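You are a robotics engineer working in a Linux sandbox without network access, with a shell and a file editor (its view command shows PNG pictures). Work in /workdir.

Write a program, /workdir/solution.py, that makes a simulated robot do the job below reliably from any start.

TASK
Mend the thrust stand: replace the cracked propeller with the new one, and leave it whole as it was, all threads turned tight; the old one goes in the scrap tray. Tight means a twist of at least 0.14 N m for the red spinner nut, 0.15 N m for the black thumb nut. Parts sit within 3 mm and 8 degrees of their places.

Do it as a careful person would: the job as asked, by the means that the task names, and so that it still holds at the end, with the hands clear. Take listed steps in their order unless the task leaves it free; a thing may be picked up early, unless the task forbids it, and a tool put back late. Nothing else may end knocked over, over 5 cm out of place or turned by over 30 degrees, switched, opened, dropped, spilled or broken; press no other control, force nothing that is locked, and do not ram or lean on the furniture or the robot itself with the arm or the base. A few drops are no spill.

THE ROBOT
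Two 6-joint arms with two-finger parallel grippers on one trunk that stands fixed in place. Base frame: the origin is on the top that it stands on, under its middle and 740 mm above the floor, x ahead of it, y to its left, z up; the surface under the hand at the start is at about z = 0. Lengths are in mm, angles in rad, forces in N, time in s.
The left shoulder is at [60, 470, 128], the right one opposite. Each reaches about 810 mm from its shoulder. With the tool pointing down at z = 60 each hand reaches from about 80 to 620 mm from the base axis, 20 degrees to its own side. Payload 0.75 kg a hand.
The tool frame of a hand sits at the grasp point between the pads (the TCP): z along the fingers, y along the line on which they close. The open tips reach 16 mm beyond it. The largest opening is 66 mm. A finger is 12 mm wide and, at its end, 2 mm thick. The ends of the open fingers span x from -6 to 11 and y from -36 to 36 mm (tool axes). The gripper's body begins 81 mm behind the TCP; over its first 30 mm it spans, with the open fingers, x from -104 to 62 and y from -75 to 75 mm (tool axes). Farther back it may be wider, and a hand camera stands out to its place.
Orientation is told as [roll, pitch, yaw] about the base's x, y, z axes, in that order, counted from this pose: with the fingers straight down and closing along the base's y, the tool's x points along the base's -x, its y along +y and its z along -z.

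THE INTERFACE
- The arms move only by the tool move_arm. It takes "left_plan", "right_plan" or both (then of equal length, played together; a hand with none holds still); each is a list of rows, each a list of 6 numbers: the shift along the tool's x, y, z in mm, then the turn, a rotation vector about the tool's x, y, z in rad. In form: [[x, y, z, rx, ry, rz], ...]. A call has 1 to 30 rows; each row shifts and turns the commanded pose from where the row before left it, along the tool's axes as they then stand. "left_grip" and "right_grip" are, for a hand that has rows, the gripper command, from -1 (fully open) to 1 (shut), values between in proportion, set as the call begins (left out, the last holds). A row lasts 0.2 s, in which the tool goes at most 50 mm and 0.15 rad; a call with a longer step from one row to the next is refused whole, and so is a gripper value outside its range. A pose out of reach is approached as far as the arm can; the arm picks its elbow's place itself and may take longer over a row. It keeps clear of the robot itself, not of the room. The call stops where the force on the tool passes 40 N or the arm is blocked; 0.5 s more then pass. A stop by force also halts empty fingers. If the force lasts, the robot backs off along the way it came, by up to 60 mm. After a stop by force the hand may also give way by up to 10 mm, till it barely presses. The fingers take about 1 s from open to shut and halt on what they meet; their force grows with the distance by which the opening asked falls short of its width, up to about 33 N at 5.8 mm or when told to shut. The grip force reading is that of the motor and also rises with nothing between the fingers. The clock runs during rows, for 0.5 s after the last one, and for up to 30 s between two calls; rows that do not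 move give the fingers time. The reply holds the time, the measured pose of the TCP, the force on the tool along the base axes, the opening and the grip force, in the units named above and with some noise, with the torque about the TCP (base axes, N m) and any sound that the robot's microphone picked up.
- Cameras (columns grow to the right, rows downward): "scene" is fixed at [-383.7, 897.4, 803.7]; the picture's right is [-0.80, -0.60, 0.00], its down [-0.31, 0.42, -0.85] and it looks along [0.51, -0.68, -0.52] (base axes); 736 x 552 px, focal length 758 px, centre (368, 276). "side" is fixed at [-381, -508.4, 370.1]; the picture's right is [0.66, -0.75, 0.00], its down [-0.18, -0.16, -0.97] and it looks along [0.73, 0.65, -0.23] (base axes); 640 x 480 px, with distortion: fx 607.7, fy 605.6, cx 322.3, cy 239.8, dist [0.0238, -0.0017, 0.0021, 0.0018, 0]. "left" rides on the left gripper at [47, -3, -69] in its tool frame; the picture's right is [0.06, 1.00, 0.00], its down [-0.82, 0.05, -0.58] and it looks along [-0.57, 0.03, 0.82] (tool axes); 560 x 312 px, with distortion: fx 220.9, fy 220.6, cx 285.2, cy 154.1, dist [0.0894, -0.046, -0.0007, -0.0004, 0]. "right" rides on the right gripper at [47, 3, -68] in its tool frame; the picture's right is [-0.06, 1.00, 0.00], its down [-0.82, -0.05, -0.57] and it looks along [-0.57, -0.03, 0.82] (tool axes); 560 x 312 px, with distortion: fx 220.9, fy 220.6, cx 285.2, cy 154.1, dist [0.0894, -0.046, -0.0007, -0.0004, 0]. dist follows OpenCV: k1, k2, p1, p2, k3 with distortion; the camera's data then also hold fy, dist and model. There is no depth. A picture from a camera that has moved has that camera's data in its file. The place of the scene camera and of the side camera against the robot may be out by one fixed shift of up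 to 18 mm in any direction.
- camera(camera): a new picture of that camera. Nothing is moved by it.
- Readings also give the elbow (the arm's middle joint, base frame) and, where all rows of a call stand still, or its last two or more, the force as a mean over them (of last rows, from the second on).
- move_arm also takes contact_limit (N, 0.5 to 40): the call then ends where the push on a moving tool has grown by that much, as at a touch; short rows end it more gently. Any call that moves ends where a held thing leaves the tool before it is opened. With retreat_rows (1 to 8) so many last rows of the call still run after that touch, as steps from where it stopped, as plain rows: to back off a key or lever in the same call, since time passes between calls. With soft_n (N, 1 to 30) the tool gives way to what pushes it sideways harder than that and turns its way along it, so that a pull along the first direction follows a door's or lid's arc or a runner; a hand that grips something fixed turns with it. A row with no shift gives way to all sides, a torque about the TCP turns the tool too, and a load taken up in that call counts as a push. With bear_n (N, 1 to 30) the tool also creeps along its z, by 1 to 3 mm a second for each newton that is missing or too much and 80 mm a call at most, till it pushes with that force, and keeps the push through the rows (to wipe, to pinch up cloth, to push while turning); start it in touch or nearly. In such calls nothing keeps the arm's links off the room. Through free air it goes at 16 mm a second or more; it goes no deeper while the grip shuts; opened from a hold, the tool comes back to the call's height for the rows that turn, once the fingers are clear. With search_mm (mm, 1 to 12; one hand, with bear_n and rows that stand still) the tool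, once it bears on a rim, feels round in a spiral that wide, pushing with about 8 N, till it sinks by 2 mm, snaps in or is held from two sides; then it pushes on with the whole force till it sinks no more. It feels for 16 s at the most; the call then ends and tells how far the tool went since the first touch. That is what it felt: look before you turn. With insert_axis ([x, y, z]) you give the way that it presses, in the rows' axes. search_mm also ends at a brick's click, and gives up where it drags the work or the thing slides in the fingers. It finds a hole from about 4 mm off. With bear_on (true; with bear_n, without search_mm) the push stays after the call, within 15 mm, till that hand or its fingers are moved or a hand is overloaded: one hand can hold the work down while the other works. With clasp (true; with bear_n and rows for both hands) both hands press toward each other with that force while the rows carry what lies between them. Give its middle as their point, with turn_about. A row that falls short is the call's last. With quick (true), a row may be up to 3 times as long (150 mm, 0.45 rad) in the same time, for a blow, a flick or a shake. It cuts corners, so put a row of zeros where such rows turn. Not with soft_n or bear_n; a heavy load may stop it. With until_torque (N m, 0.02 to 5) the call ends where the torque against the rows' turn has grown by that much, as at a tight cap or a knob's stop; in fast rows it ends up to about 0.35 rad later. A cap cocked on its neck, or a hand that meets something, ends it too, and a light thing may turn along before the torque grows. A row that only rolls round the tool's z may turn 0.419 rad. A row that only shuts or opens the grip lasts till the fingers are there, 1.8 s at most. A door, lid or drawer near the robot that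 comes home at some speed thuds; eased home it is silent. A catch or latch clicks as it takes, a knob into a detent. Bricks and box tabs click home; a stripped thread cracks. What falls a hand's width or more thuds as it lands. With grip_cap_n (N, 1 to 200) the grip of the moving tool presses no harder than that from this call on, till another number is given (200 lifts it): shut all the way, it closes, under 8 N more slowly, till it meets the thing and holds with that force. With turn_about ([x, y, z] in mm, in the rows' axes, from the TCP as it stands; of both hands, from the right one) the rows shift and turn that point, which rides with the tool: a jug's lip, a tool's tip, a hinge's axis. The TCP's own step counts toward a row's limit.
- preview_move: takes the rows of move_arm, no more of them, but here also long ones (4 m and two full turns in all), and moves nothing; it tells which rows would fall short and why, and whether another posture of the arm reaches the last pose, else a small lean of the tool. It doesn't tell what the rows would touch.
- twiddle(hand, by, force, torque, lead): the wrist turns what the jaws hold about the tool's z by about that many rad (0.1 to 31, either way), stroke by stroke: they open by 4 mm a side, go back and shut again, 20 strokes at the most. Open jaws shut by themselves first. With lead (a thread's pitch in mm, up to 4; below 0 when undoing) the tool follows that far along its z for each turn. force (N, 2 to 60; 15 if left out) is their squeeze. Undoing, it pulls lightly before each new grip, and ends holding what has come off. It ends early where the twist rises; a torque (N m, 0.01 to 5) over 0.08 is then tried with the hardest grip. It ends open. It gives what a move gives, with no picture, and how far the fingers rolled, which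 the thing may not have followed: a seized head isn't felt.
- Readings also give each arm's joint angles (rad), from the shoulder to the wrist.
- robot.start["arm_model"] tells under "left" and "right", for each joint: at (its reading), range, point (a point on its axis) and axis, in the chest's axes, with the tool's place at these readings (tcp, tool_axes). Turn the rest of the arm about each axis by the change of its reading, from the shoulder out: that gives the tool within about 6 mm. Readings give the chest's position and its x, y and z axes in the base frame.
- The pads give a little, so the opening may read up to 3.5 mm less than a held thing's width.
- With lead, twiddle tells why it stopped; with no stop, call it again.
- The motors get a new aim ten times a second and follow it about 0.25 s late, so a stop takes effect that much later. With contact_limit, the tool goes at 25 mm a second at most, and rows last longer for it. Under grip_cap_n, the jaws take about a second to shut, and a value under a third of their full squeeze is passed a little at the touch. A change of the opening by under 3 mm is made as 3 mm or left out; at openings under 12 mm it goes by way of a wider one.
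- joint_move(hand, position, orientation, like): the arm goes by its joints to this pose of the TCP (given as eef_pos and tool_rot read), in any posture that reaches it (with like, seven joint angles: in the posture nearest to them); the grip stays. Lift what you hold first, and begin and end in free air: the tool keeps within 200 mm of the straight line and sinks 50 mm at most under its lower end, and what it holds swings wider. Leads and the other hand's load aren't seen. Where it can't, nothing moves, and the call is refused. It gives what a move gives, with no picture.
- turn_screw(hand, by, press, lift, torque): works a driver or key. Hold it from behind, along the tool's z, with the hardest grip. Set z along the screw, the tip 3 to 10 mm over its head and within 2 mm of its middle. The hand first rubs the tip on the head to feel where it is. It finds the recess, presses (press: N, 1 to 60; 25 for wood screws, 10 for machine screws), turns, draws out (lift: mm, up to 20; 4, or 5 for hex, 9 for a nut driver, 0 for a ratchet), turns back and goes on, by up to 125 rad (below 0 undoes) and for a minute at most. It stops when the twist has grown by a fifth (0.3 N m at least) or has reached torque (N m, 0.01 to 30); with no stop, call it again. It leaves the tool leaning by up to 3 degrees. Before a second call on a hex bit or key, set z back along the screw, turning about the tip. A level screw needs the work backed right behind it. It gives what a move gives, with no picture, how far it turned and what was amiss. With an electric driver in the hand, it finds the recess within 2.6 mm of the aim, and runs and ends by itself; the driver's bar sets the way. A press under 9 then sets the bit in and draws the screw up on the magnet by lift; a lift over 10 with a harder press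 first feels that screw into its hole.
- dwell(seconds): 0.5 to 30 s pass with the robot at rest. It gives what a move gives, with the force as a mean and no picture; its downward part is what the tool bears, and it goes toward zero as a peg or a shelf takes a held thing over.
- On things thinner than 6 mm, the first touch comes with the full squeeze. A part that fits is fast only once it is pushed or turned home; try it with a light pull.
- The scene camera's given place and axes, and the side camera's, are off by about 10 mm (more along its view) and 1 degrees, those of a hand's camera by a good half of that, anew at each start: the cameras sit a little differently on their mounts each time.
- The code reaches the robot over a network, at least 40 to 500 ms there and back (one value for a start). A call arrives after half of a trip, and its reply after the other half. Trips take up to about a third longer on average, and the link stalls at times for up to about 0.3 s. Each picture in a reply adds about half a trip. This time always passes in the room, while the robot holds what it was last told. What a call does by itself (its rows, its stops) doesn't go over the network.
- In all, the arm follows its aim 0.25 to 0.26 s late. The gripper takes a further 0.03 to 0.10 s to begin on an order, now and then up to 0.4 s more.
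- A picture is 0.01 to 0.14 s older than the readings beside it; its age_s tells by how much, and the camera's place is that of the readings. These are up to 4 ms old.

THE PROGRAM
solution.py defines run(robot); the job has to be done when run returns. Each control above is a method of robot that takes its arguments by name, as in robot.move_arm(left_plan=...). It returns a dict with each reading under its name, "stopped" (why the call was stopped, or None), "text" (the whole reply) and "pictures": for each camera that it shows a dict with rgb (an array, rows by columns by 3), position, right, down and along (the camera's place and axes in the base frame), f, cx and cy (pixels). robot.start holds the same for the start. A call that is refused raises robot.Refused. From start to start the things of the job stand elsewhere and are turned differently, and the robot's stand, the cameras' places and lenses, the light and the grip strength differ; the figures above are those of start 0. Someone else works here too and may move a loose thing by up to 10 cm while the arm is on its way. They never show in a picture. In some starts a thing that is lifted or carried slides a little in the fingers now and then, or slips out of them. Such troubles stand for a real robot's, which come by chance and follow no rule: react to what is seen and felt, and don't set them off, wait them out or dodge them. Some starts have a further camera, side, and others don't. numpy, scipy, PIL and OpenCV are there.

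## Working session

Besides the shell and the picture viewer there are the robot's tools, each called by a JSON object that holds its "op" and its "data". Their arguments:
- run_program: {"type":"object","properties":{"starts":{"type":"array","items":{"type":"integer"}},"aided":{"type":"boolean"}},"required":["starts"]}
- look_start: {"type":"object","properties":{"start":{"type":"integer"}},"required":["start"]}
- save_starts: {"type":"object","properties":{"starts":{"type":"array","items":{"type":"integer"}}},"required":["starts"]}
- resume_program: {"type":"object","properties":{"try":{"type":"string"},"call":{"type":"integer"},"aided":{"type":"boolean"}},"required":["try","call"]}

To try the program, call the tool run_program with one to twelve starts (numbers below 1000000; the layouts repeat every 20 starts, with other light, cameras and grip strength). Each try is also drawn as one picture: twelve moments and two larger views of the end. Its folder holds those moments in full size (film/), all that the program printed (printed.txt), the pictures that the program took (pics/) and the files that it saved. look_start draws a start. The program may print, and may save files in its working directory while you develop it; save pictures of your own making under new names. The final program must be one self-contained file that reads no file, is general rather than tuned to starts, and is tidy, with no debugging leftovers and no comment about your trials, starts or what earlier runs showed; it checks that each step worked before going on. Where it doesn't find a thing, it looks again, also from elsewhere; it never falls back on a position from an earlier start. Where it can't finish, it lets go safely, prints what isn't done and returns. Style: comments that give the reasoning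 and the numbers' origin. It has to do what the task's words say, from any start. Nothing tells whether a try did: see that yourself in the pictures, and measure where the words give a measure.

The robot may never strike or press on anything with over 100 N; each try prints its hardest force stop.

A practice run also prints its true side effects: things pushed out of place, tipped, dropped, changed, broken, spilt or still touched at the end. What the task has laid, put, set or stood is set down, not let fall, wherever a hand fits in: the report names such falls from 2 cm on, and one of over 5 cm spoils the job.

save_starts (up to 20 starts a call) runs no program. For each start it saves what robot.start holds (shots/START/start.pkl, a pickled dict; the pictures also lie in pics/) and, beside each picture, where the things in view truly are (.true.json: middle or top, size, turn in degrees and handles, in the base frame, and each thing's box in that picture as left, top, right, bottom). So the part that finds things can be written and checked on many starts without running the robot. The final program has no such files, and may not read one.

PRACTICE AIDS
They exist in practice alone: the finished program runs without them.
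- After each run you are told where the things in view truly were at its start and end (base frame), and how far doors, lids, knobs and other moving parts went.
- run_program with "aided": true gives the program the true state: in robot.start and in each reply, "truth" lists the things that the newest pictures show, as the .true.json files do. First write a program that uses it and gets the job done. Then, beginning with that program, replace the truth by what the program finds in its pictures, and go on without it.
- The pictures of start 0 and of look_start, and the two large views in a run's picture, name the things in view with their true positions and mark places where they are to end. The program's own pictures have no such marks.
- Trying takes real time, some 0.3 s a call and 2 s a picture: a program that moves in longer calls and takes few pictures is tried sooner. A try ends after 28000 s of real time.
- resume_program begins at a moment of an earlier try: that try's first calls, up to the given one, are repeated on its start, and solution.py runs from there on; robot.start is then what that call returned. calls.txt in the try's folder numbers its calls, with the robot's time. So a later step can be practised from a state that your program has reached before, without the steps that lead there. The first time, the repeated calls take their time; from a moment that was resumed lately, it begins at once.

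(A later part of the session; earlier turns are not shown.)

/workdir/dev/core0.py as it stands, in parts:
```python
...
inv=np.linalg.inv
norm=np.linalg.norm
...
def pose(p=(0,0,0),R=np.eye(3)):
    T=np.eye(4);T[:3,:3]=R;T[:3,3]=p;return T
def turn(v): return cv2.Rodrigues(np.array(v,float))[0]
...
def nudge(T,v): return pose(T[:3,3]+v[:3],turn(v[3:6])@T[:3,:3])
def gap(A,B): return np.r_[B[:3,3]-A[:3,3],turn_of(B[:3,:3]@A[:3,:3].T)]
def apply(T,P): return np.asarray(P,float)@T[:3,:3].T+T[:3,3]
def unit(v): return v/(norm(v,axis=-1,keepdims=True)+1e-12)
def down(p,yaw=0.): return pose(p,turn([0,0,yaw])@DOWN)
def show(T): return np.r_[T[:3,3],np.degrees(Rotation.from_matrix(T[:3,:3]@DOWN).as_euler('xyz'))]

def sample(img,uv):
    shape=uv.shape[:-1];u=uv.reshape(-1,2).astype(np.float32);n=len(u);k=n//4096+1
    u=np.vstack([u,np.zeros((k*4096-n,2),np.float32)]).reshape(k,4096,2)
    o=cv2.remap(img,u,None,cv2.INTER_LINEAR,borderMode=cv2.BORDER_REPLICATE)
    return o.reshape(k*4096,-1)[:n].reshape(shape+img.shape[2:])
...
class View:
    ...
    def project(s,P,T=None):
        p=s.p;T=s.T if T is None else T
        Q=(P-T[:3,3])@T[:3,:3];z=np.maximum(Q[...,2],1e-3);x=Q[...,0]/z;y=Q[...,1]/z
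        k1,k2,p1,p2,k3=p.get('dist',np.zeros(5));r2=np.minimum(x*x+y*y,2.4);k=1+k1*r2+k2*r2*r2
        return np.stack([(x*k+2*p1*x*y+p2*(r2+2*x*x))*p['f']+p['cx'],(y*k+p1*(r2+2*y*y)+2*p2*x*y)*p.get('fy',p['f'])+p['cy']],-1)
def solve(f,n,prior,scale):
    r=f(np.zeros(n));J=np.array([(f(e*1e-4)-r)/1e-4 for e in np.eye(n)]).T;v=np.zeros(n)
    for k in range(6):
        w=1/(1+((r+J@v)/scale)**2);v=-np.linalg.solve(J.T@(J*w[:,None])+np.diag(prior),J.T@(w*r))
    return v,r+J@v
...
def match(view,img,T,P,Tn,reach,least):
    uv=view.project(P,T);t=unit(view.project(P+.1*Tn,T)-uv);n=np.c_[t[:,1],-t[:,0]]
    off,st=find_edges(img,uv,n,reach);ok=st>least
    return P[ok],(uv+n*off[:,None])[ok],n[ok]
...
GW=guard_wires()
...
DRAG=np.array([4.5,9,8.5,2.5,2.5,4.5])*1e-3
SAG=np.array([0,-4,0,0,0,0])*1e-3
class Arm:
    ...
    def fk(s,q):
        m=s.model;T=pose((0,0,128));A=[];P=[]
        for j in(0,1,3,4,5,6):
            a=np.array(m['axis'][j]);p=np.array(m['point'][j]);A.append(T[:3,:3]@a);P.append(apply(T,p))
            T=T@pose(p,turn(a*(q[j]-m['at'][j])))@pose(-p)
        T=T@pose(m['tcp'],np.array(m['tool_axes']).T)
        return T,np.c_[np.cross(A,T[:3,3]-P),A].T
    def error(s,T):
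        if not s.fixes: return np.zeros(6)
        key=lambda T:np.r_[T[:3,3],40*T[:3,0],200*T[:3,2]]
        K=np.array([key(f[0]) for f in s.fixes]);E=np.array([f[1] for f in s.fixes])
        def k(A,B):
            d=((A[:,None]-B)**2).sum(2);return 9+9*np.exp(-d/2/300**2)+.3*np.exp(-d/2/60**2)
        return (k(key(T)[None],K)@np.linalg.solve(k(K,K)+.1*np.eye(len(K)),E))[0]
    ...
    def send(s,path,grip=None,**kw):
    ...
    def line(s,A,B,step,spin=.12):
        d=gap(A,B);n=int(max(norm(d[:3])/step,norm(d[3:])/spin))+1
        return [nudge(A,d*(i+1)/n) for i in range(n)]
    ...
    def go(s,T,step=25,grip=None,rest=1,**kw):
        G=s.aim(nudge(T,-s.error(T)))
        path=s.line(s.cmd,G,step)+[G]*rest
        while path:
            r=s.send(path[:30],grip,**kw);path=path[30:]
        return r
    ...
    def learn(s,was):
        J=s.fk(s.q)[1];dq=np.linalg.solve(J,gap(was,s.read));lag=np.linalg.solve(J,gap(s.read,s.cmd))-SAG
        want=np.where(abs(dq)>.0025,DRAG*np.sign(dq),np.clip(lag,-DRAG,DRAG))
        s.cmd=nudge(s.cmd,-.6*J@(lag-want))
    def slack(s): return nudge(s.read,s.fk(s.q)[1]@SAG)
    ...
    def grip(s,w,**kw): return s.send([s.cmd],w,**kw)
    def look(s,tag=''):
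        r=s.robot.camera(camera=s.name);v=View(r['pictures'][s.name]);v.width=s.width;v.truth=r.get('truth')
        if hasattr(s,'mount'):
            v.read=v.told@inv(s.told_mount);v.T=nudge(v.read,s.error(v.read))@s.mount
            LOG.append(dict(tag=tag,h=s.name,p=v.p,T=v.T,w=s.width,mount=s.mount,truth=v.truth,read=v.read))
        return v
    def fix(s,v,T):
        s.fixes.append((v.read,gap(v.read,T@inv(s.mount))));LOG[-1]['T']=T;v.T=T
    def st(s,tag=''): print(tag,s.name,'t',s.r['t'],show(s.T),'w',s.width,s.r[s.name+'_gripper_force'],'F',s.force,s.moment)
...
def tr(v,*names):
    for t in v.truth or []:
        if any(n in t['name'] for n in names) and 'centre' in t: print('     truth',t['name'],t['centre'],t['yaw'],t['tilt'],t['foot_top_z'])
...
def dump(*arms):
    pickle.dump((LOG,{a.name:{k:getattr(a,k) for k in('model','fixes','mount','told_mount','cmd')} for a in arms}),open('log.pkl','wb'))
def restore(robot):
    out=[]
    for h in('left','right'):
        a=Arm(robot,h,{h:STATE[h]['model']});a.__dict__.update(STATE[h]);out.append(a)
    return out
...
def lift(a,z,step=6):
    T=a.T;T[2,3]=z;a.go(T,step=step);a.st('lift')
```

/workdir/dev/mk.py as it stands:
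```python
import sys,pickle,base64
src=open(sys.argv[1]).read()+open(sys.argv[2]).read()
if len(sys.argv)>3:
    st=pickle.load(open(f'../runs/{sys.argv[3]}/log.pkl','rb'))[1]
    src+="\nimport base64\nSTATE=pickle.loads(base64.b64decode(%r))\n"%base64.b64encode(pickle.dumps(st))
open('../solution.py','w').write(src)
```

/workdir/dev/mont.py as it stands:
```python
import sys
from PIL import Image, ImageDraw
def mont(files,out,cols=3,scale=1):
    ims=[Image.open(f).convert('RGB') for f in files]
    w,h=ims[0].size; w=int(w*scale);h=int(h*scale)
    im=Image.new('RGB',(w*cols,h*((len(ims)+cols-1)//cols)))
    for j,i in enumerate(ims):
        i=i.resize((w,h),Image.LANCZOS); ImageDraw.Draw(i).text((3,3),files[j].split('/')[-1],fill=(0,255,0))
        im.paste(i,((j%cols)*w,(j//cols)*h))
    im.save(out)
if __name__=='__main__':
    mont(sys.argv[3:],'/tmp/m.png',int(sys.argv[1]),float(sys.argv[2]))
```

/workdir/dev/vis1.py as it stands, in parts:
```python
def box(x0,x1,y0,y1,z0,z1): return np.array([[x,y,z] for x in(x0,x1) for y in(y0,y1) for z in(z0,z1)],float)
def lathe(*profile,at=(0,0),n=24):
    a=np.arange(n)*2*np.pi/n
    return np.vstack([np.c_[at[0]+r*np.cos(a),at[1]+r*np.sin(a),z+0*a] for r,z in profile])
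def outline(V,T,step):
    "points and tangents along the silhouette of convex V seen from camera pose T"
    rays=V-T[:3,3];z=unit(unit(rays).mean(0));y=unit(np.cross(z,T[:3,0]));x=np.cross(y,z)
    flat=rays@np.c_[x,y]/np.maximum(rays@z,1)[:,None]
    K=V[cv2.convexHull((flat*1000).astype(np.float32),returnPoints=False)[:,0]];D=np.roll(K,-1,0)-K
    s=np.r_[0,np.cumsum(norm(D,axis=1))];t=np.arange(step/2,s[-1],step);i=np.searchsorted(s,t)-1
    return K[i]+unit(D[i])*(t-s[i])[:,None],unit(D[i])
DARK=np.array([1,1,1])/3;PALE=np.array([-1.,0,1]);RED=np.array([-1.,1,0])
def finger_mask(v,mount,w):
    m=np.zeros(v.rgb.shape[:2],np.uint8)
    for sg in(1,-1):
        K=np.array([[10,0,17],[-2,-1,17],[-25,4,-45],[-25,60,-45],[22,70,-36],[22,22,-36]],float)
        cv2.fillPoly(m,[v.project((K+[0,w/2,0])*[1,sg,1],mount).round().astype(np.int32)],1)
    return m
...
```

View /tmp/m1.png

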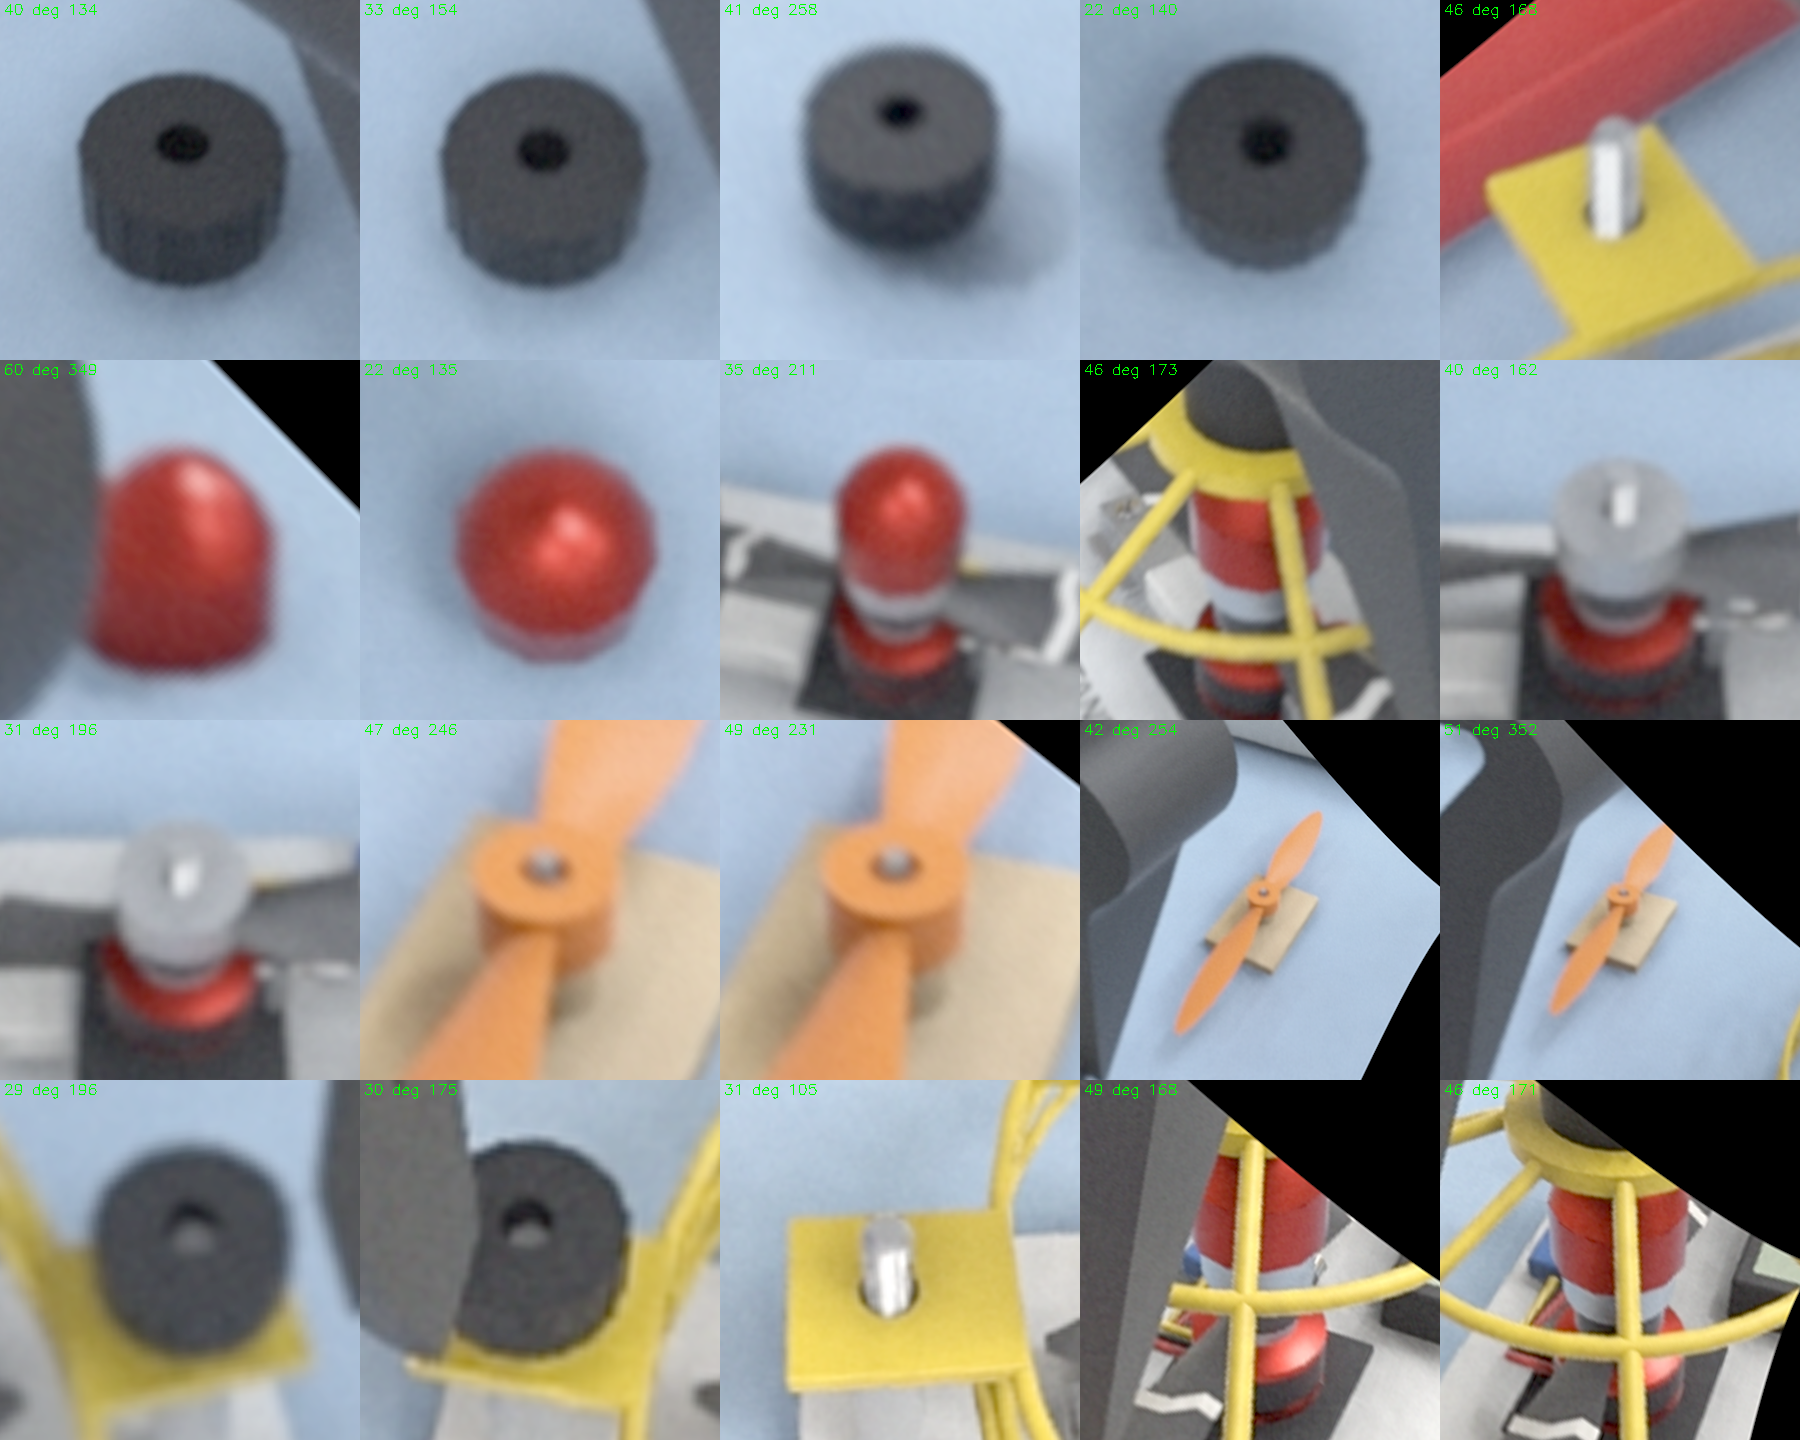

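View /tmp/m2.png

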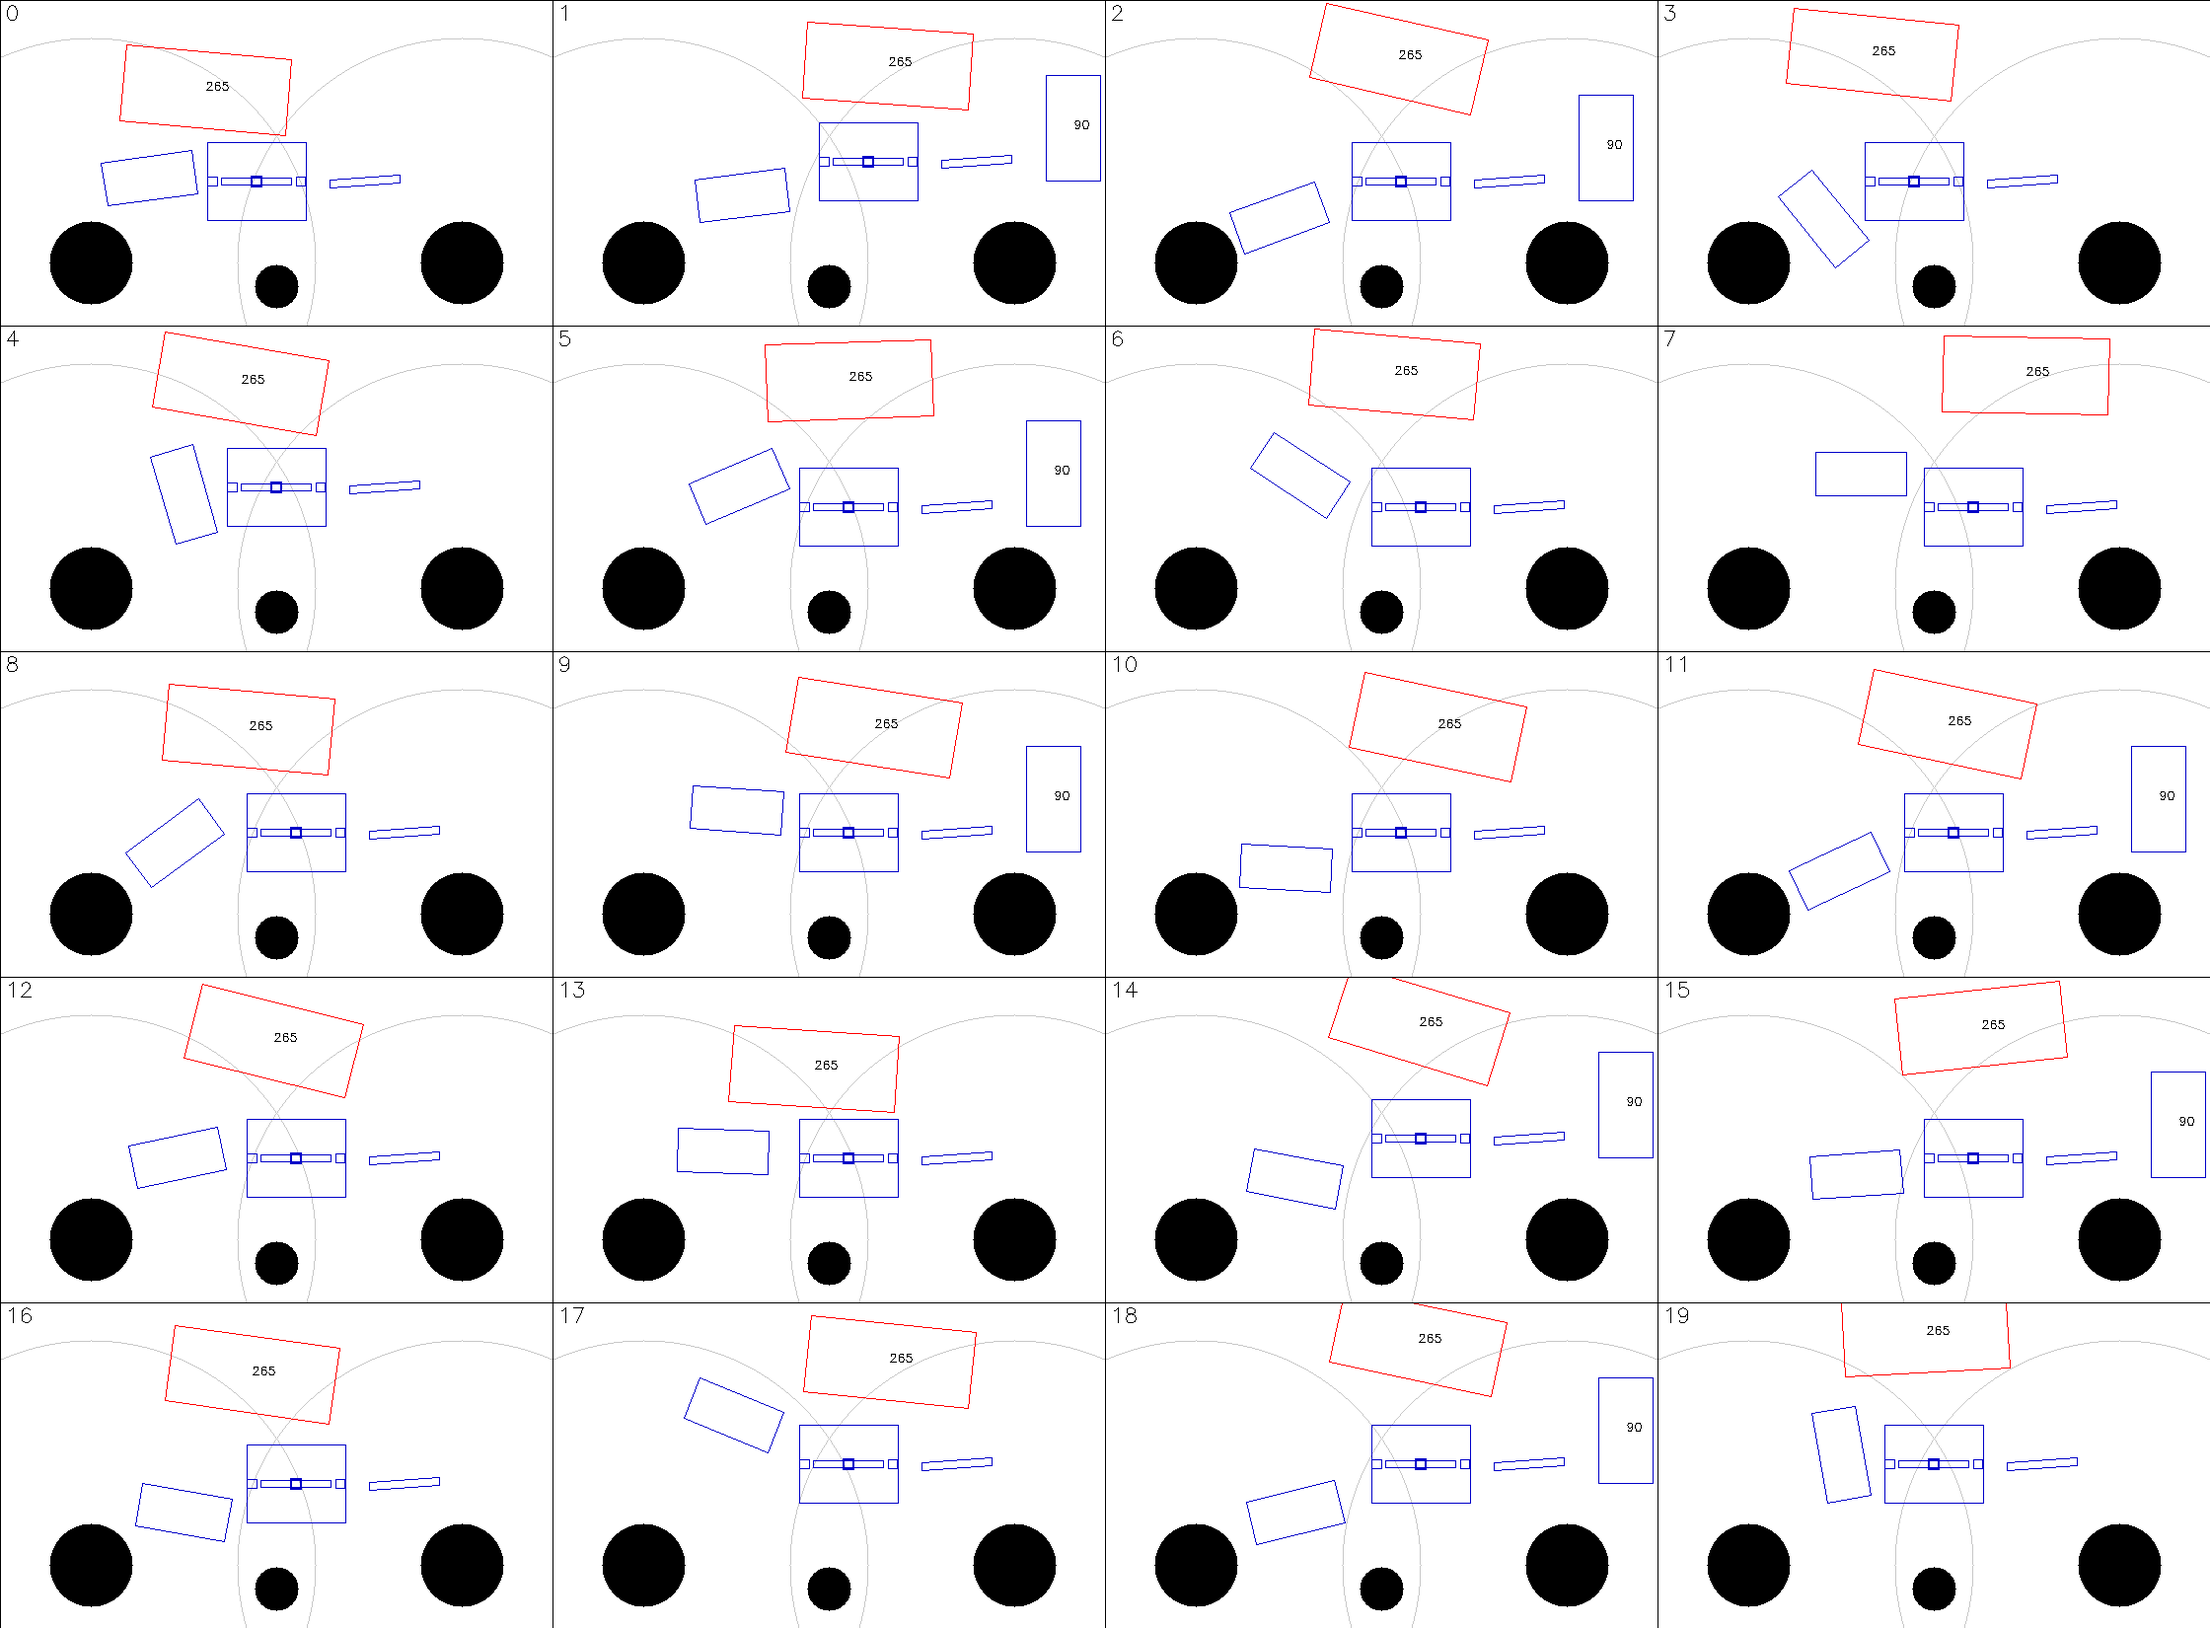

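```bash
cd /workdir/dev; export OMP_NUM_THREADS=1 OPENBLAS_NUM_THREADS=1; cat > ext1.py <<'E'
STAND=[(box(-48.6,48.6,-131.7,131.7,0,7.5),PALE,4),(box(-41.7,-14.4,-96.2,-43.4,7.5,24.1),DARK,3),(box(-37.5,-18.8,-92.65,-47.35,24.1,24.1),-DARK,3),(box(-19.8,19.8,-19.8,19.8,24,26),DARK,3),(box(18.5,42,-84.4,-39.5,7.5,15),np.array([1.,0,0]),3)]
for y in(-112,112): STAND+=[(lathe((5.8,7.5),(5.8,70.5),at=(0,y)),PALE,3),(lathe((3,70.5),(3,87),at=(0,y)),PALE,1.5)]
def fit(v,shapes,T0,sigma,reaches=(8,6,4,3,2,2),start=None,wires=False):
    d=np.zeros(6) if start is None else start;c=v.rgb.astype(np.float32)/np.median(v.bright[:130]);pr=1/np.array(sigma,float)**2
    for reach in reaches:
        T=nudge(T0,d);C=inv(T)@v.T;M=[];seen=0
        for Vx,ch,step in shapes:
            P,Tn=outline(Vx,C,step);ok=sample(v.mask,v.project(P,C))==0;seen+=ok.sum()
            if ok.any(): M.append(match(v,(c@ch).astype(np.float32),C,P[ok],Tn[ok],reach,.06 if ch is PALE else .12))
        if wires:
            P,Tn=GW;o=1.53*unit(np.cross(Tn,P-C[:3,3]));M.append(match(v,v.yellow,C,np.vstack([P+o,P-o]),np.vstack([-Tn,Tn]),reach,.4))
        P,q,n=[np.vstack(x) for x in zip(*M)]
        f=lambda e:((v.project(apply(nudge(T0,e),P))-q)*n).sum(1)
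        r=f(d);J=np.array([(f(d+e*1e-4)-r)/1e-4 for e in np.eye(6)]).T;r=r-J@d
        for k in range(6):
            w=1/(1+((r+J@d)/(reach/4))**2)/reach**2;d=-np.linalg.solve(J.T@(J*w[:,None])+np.diag(pr),J.T@(w*r))
    r=r+J@d
    return nudge(T0,d),np.exp(-r*r).sum(),seen
def masked(v,mount,w,yellow=True):
    v.mask=finger_mask(v,mount,w)
    if yellow: v.mask=cv2.dilate(v.mask|(v.yellow>.3).astype(np.uint8),np.ones((7,7),np.uint8))
    return v
def sfix(a,S,tag='bare',wires=False):
    v=masked(a.look(tag),a.mount,a.width);T,sc,seen=fit(v,STAND,S,[10,10,10,.05,.05,.05],wires=wires);T=S@inv(T)@v.T
    d=gap(v.T@inv(a.mount),T@inv(a.mount))
    if sc>50:a.fix(v,T)
    print('sfix',a.name,d[:3],np.degrees(d[3:]),round(sc),seen);return v
KIN=[]
def go2(s,T,step=25,grip=None,rest=1,**kw):
    G=nudge(T,-s.error(T));J=s.fk(s.q)[1];dq=np.linalg.solve(J,gap(s.read,G));lead=J@(SAG+DRAG*np.clip(dq/.0015,-1,1))
    path=[nudge(P,lead) for P in s.line(s.read,G,step,.1)];path+=path[-1:]*rest;was=s.read
    path=s.line(s.cmd,path[0],45,.145)[:-1]+path
    while path:
        r=s.send(path[:30],grip,**kw);path=path[30:]
    return r
Arm.go=go2
def yaw_of(T): return np.arctan2(-T[1,0],-T[0,0])
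def truth(v,name,near=None):
    c=[t for t in v.truth if name in t['name'] and 'centre' in t]
    t=min(c,key=lambda t:norm(np.array(t['centre'][:2])-near) if near is not None else 0)
    return np.array([*t['centre'][:2],t['foot_top_z'][0]]),np.radians(t['yaw'])
def up(T,z): return nudge(T,[0,0,z,0,0,0])
def descend(a,T,hs,look=None,name=None):
    for h in hs:
        was=a.read;a.go(up(T,h),step=4);e=gap(up(T,h),a.T);print('  d',h,e[:3].round(1),np.degrees(e[3:]).round(1),a.force,end='')
        if look is not None and h>=look: a.learn(was)
        print([(t['centre'],t['yaw'],t['tilt']) for t in a.r['truth'] if name and name in t['name']])
E
cat > e5.py <<'E'
def run(robot):
    S=pose([315,0,0]);L,R=restore(robot) if False else (None,None)
    r=robot.dwell(seconds=.5);robot.start.update(r);L,R=restore(robot)
    at=lambda x,y,z,yaw=0:down(apply(S,[x,y,z]),yaw)
    try:
      a=R;sfix(a,S)
      descend(a,at(0,0,77.5),(24,18,12),0);sfix(a,S);descend(a,at(0,0,77.5),(6,0),0);sfix(a,S)
      a.send([a.slack()]*4,0);a.st('washer');tr(a.look('heldwasher'),'washer')
      descend(a,at(0,0,77.5),(6,12,18,24),name='washer');sfix(a,S,'heldwasher');a.go(at(0,0,125));sfix(a,S,'heldwasher')
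      W=down([350,-170,17.5]);W=down([380,-330,17.5]);a.go(up(W,110));a.go(up(W,25));descend(a,W,(16,8),0,'washer');a.look('heldwasher');descend(a,W,(2,-2),None,'washer')
      a.send([a.slack()]*3,40);lift(a,45);tr(a.look('parkedwasher'),'washer');lift(a,90,20);a.look('parkedwasher');lift(a,130,20);a.look('parkedwasher')
      # old propeller with the left hand
      a=L;lean=turn([-.42,0,0]);G=pose(apply(S,[0,0,53]),lean@down([0,0,0],-np.pi/2)[:3,:3])@pose([-2,0,-15])
      print(show(G))
      a.go(nudge(G,[0,40,90,0,0,0]),grip=66);sfix(a,S);a.go(up(G,50));sfix(a,S);a.grip(36)
      descend(a,G,(36,28,20),0);sfix(a,S);descend(a,G,(12,6,0),0);sfix(a,S)
      a.send([a.slack()]*4,0);a.st('old');tr(a.look('heldold'),'cracked')
      descend(a,G,(6,12,18,24,30,36),name='cracked');a.look('heldold');a.go(up(G,70));v=a.look('heldold')
      p,yaw=truth(v,'scrap tray');print('tray',p,yaw)
      P=pose(p+[0,0,4-50],turn([0,0,yaw+np.pi*1.5]))@inv(S)@G;print(show(P))
      a.go(up(P,116));a.look('heldold');a.go(up(P,35));a.look('heldold');descend(a,P,(20,10),0,'cracked');descend(a,P,(3,-2),None,'cracked')
      a.send([a.slack()]*3,36);a.go(up(P,50),step=10);tr(a.look('tray'),'cracked');a.go(up(P,120),grip=66);a.look('tray');a.go(down([200,280,160]));a.look('tray')
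      # new propeller
      a=R;G=down([315,-275,34.5],np.pi/2+np.radians(4))
      a.go(down([290,-275,110]),grip=66);a.look('new');a.go(down([315,-275,70]));a.look('new');a.go(up(G,70));a.look('new');a.go(up(G,40),grip=36);descend(a,G,(30,20),0);a.look('new')
    finally: dump(L,R)
E
cat core0.py vis1.py ext1.py > core1.py; python3 mk.py core1.py e5.py 009_start24
```

```text
(no output)
```

{"op": "resume_program", "data": {"try": "009_start24", "call": 249, "aided": true}}

```text
start 24: the program ran to its end; ended at 477 s after 81 calls; force stops 0; side effects: none; picture: runs/010_start24/film.png
truly, at the start (base frame, mm): new propeller middle [315.0, -275.0, 23.0], turned -86.0 degrees; propeller washer middle [315.0, 0.0, 65.0], turned -90.0 degrees; yellow wire guard middle [315.0, 0.0, 77.0], turned -90.0 degrees; red spinner nut middle [315.0, 0.0, 82.0], turned -90.0 degrees; black thumb nut middle [315.0, 112.0, 83.0], turned -90.0 degrees; black thumb nut middle [315.0, -112.0, 83.0], turned -90.0 degrees; cracked propeller middle [315.0, 0.0, 55.0], turned -90.0 degrees; scrap top [297.0, 233.0, 4.0], turned -164.0 degrees; scrap tray middle [297.0, 233.0, 14.0], turned -164.0 degrees; thrust stand leaflet middle [578.0, 90.0, 133.0], turned -100.0 degrees
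truly, at the end (base frame, mm): new propeller middle [315.0, -275.0, 23.0], turned -86.0 degrees; propeller washer middle [381.0, -329.0, 5.0], turned -90.0 degrees; yellow wire guard middle [111.0, -210.0, 41.0], turned -89.0 degrees; red spinner nut middle [399.0, -267.0, 13.0], turned -139.0 degrees; black thumb nut middle [192.0, 96.0, 9.0], turned -3.0 degrees; black thumb nut middle [401.0, -198.0, 9.0], turned -141.0 degrees; cracked propeller middle [297.0, 226.0, 9.0], turned 23.0 degrees; scrap top [301.0, 224.0, 4.0], turned -163.0 degrees; scrap tray middle [301.0, 224.0, 14.0], turned -163.0 degrees; bench power supply middle [400.0, -520.0, 45.0], turned -90.0 degrees; thrust stand leaflet middle [578.0, 90.0, 133.0], turned -100.0 degrees
.0, 10.0], -90.0, 0)]
  d -2 [-0.   0.9  1. ] [-0.1  0.2  0.1] [-2.3 -0.6  6.6][([382.0, -328.0, 6.0], -90.0, 1)]
lift right t 416.8 [ 381.82 -329.1    45.04   -0.41    0.36    0.18] w 39.8 0.0 F [ 0.3  0.6 -2. ] [0.02 0.   0.  ]
     truth propeller washer [381.0, -329.0, 5.0] -90.0 0 [0.0, 9.0]
lift right t 418.4 [ 383.59 -328.45   89.62   -0.45    0.3     0.03] w 39.8 0.0 F [ 0.5  0.  -1.1] [ 0.01 -0.02  0.03]
lift right t 419.9 [ 385.67 -327.46  129.39   -0.49    0.24   -0.  ] w 39.8 0.0 F [ 0.2  0.1 -0.3] [ 0.01 -0.07 -0.01]
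[315.     4.29  67.51  -0.   -24.06 -90.  ]
sfix left [0.56 1.08 1.95] [-0.12  0.03  0.4 ] 270 545
sfix left [ 0.35 -0.19 -0.19] [-0.01  0.14 -0.01] 236 542
  d 36 [ 1.7 -0.2  0. ] [-0.1  0.2  0.3] [-0.7 -0.2  0.4][]
  d 28 [ 0.5 -0.1 -0.4] [-0.1  0.   0.3] [ 0.4 -0.3  0.8][]
  d 20 [ 0.4  0.3 -0.3] [-0.1 -0.1 -0.1] [-0.1 -0.2  0.5][]
sfix left [-0.31  0.4   0.7 ] [ 0.05 -0.2  -0.05] 140 469
  d 12 [-0.6 -0.1  0.1] [ 0.2  0.2 -0.3] [-0.2 -0.8  0.9][]
  d 6 [-0.5 -1.  -0.3] [ 0.   0.1 -0.3] [-1.4 -0.4  1.6][]
  d 0 [ 0.2 -0.5 -0.3] [-0.1 -0.1 -0.2] [0.5 0.  0.2][]
sfix left [ 0.3  -1.43  0.61] [0.35 0.11 0.16] 104 445
old left t 437.1 [313.53   3.63  66.5   -0.2  -23.76 -90.19] w 16.7 33.4 F [-1.2  0.6 -0.7] [-0.01 -0.01  0.03]
     truth cracked propeller [315.0, 0.0, 55.0] -84.0 0 [50.0, 60.0]
  d 6 [-0.9 -0.5 -3.6] [0.2 0.3 0.1] [-0.4 -2.2 -3. ][([316.0, 0.0, 59.0], -84.0, 0)]
  d 12 [-0.9 -0.2 -2.2] [0.4 0.1 0. ] [ 0.5  0.  -2.3][([316.0, 0.0, 66.0], -84.0, 0)]
  d 18 [-0.9  0.2 -2.9] [ 0.4  0.1 -0.1] [-1.  -0.8 -2.4][([316.0, 0.0, 72.0], -84.0, 0)]
  d 24 [-0.8 -0.1 -3.1] [ 0.3  0.1 -0.1] [-0.5 -1.  -2. ][([316.0, 0.0, 77.0], -84.0, 0)]
  d 30 [ 0.5  0.1 -3.2] [0.3 0.1 0. ] [ 0.2 -1.  -1.7][([317.0, 0.0, 83.0], -84.0, 0)]
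  d 36 [ 0.9  0.2 -2.3] [0.3 0.2 0.4] [ 0.6 -0.5 -1.7][([317.0, 0.0, 90.0], -83.0, 0)]
tray [297. 233.   0.] -2.8623399732707004
[292.88 231.82  21.51   0.   -24.06  16.  ]
  d 20 [-0.1 -0.5 -0.1] [-0.7 -0.1  0.5] [ 0.5 -0.6  1. ][([294.0, 232.0, 30.0], 23.0, 0)]
  d 10 [ 0.5 -0.6  0.7] [-0.  -0.1  0.3] [1.4 0.  1.3][([294.0, 232.0, 21.0], 23.0, 0)]
  d 3 [ 0.2 -0.3  0.2] [-0.1 -0.1 -0.1] [ 0.5 -0.5  1.5][([294.0, 233.0, 13.0], 22.0, 0)]
  d -2 [ 0.8 -0.7  3.6] [-0.4 -0.5 -0. ] [-2.8  1.4  9.8][([295.0, 233.0, 12.0], 22.0, 0)]
     truth cracked propeller [297.0, 226.0, 9.0] 23.0 0 [4.0, 14.0]
  d 30 [ 0.9  0.4 -0.3] [ 0.1 -0.1 -0.1] [-0.2 -0.3  0.8][]
  d 20 [ 1.3  0.1 -0.5] [-0.3 -0.1  0.2] [0.5 0.1 1.6][]
```

```bash
cd /workdir/dev; head -30 ../runs/010_start24/printed.txt; tail -2 ../runs/010_start24/calls.txt; python3 mont.py 4 .95 $(ls ../runs/010_start24/pics/*_right.png ../runs/010_start24/pics/*_left.png | sort)
```

```text
sfix right [0.59 0.16 0.06] [-0.06  0.37 -0.11] 298 514
  d 24 [0.9 0.5 2.9] [ 0. -0. -0.] [1.1 3.  0.5][]
  d 18 [ 0.7 -0.2  0.9] [0. 0. 0.] [1.9 2.4 0.1][]
  d 12 [ 0.6  0.1 -1.1] [-0.2  0.1 -0.1] [0.7 0.3 1.5][]
sfix right [-0.14  0.15  0.2 ] [-0.1   0.11 -0.12] 269 497
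  d 6 [ 0.3 -0.3 -2.4] [-0.3 -0.  -0.1] [ 1.5  2.8 -0.4][]
  d 0 [-0.6 -1.1 -2.3] [-0.1  0.1 -0.1] [3.2 3.7 1.2][]
sfix right [-0.23  0.2  -0.18] [-0.02 -0.06 -0.04] 232 432
washer right t 396.9 [313.23  -0.47  75.06  -0.02   0.25   0.15] w 20.7 32.9 F [1.1 3.  0. ] [-0.05 -0.03  0.01]
     truth propeller washer [315.0, -1.0, 65.0] -89.0 0 [60.0, 69.0]
  d 6 [-1.   0.3 -0.3] [-0.1  0.1  0.3] [-0.1 -1.  -1.5][([316.0, 0.0, 73.0], -89.0, 0)]
  d 12 [-1.1  0.4 -2.4] [-0.1  0.2  0.2] [ 0.  -0.3 -1.8][([316.0, 0.0, 77.0], -89.0, 0)]
  d 18 [-0.3  1.7 -0.5] [0.1 0.1 0.2] [0.2 0.2 0.4][([316.0, 1.0, 84.0], -89.0, 0)]
  d 24 [-0.4  2.  -1.5] [-0.   0.   0.2] [ 0.5  1.9 -0.7][([316.0, 1.0, 89.0], -89.0, 0)]
sfix right [0.31 0.1  0.13] [-0.02  0.09 -0.04] 287 508
sfix right [ 0.51 -0.13  0.05] [-0.03  0.21 -0.04] 329 533
  d 16 [-2.   3.3 -1.9] [1.  0.5 0.2] [ 0.7 -0.1  1.1][([381.0, -325.0, 21.0], -90.0, 1)]
  d 8 [-0.2  1.1 -0.6] [ 0.5 -0.1  0.1] [0.4 0.2 1.2][([382.0, -327.0, 15.0], -90.0, 0)]
  d 2 [-0.4  0.5  0.3] [-0.   0.1 -0. ] [ 0.4 -0.9  0.6][([382.0, -328.0, 10.0], -90.0, 0)]
  d -2 [-0.   0.9  1. ] [-0.1  0.2  0.1] [-2.3 -0.6  6.6][([382.0, -328.0, 6.0], -90.0, 1)]
lift right t 416.8 [ 381.82 -329.1    45.04   -0.41    0.36    0.18] w 39.8 0.0 F [ 0.3  0.6 -2. ] [0.02 0.   0.  ]
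     truth propeller washer [381.0, -329.0, 5.0] -90.0 0 [0.0, 9.0]
lift right t 418.4 [ 383.59 -328.45   89.62   -0.45    0.3     0.03] w 39.8 0.0 F [ 0.5  0.  -1.1] [ 0.01 -0.02  0.03]
lift right t 419.9 [ 385.67 -327.46  129.39   -0.49    0.24   -0.  ] w 39.8 0.0 F [ 0.2  0.1 -0.3] [ 0.01 -0.07 -0.01]
[315.     4.29  67.51  -0.   -24.06 -90.  ]
sfix left [0.56 1.08 1.95] [-0.12  0.03  0.4 ] 270 545
sfix left [ 0.35 -0.19 -0.19] [-0.01  0.14 -0.01] 236 542
  d 36 [ 1.7 -0.2  0. ] [-0.1  0.2  0.3] [-0.7 -0.2  0.4][]
  d 28 [ 0.5 -0.1 -0.4] [-0.1  0.   0.3] [ 0.4 -0.3  0.8][]
  d 20 [ 0.4  0.3 -0.3] [-0.1 -0.1 -0.1] [-0.1 -0.2  0.5][]
329 477.1 s move_arm
330 477.2 s camera
```

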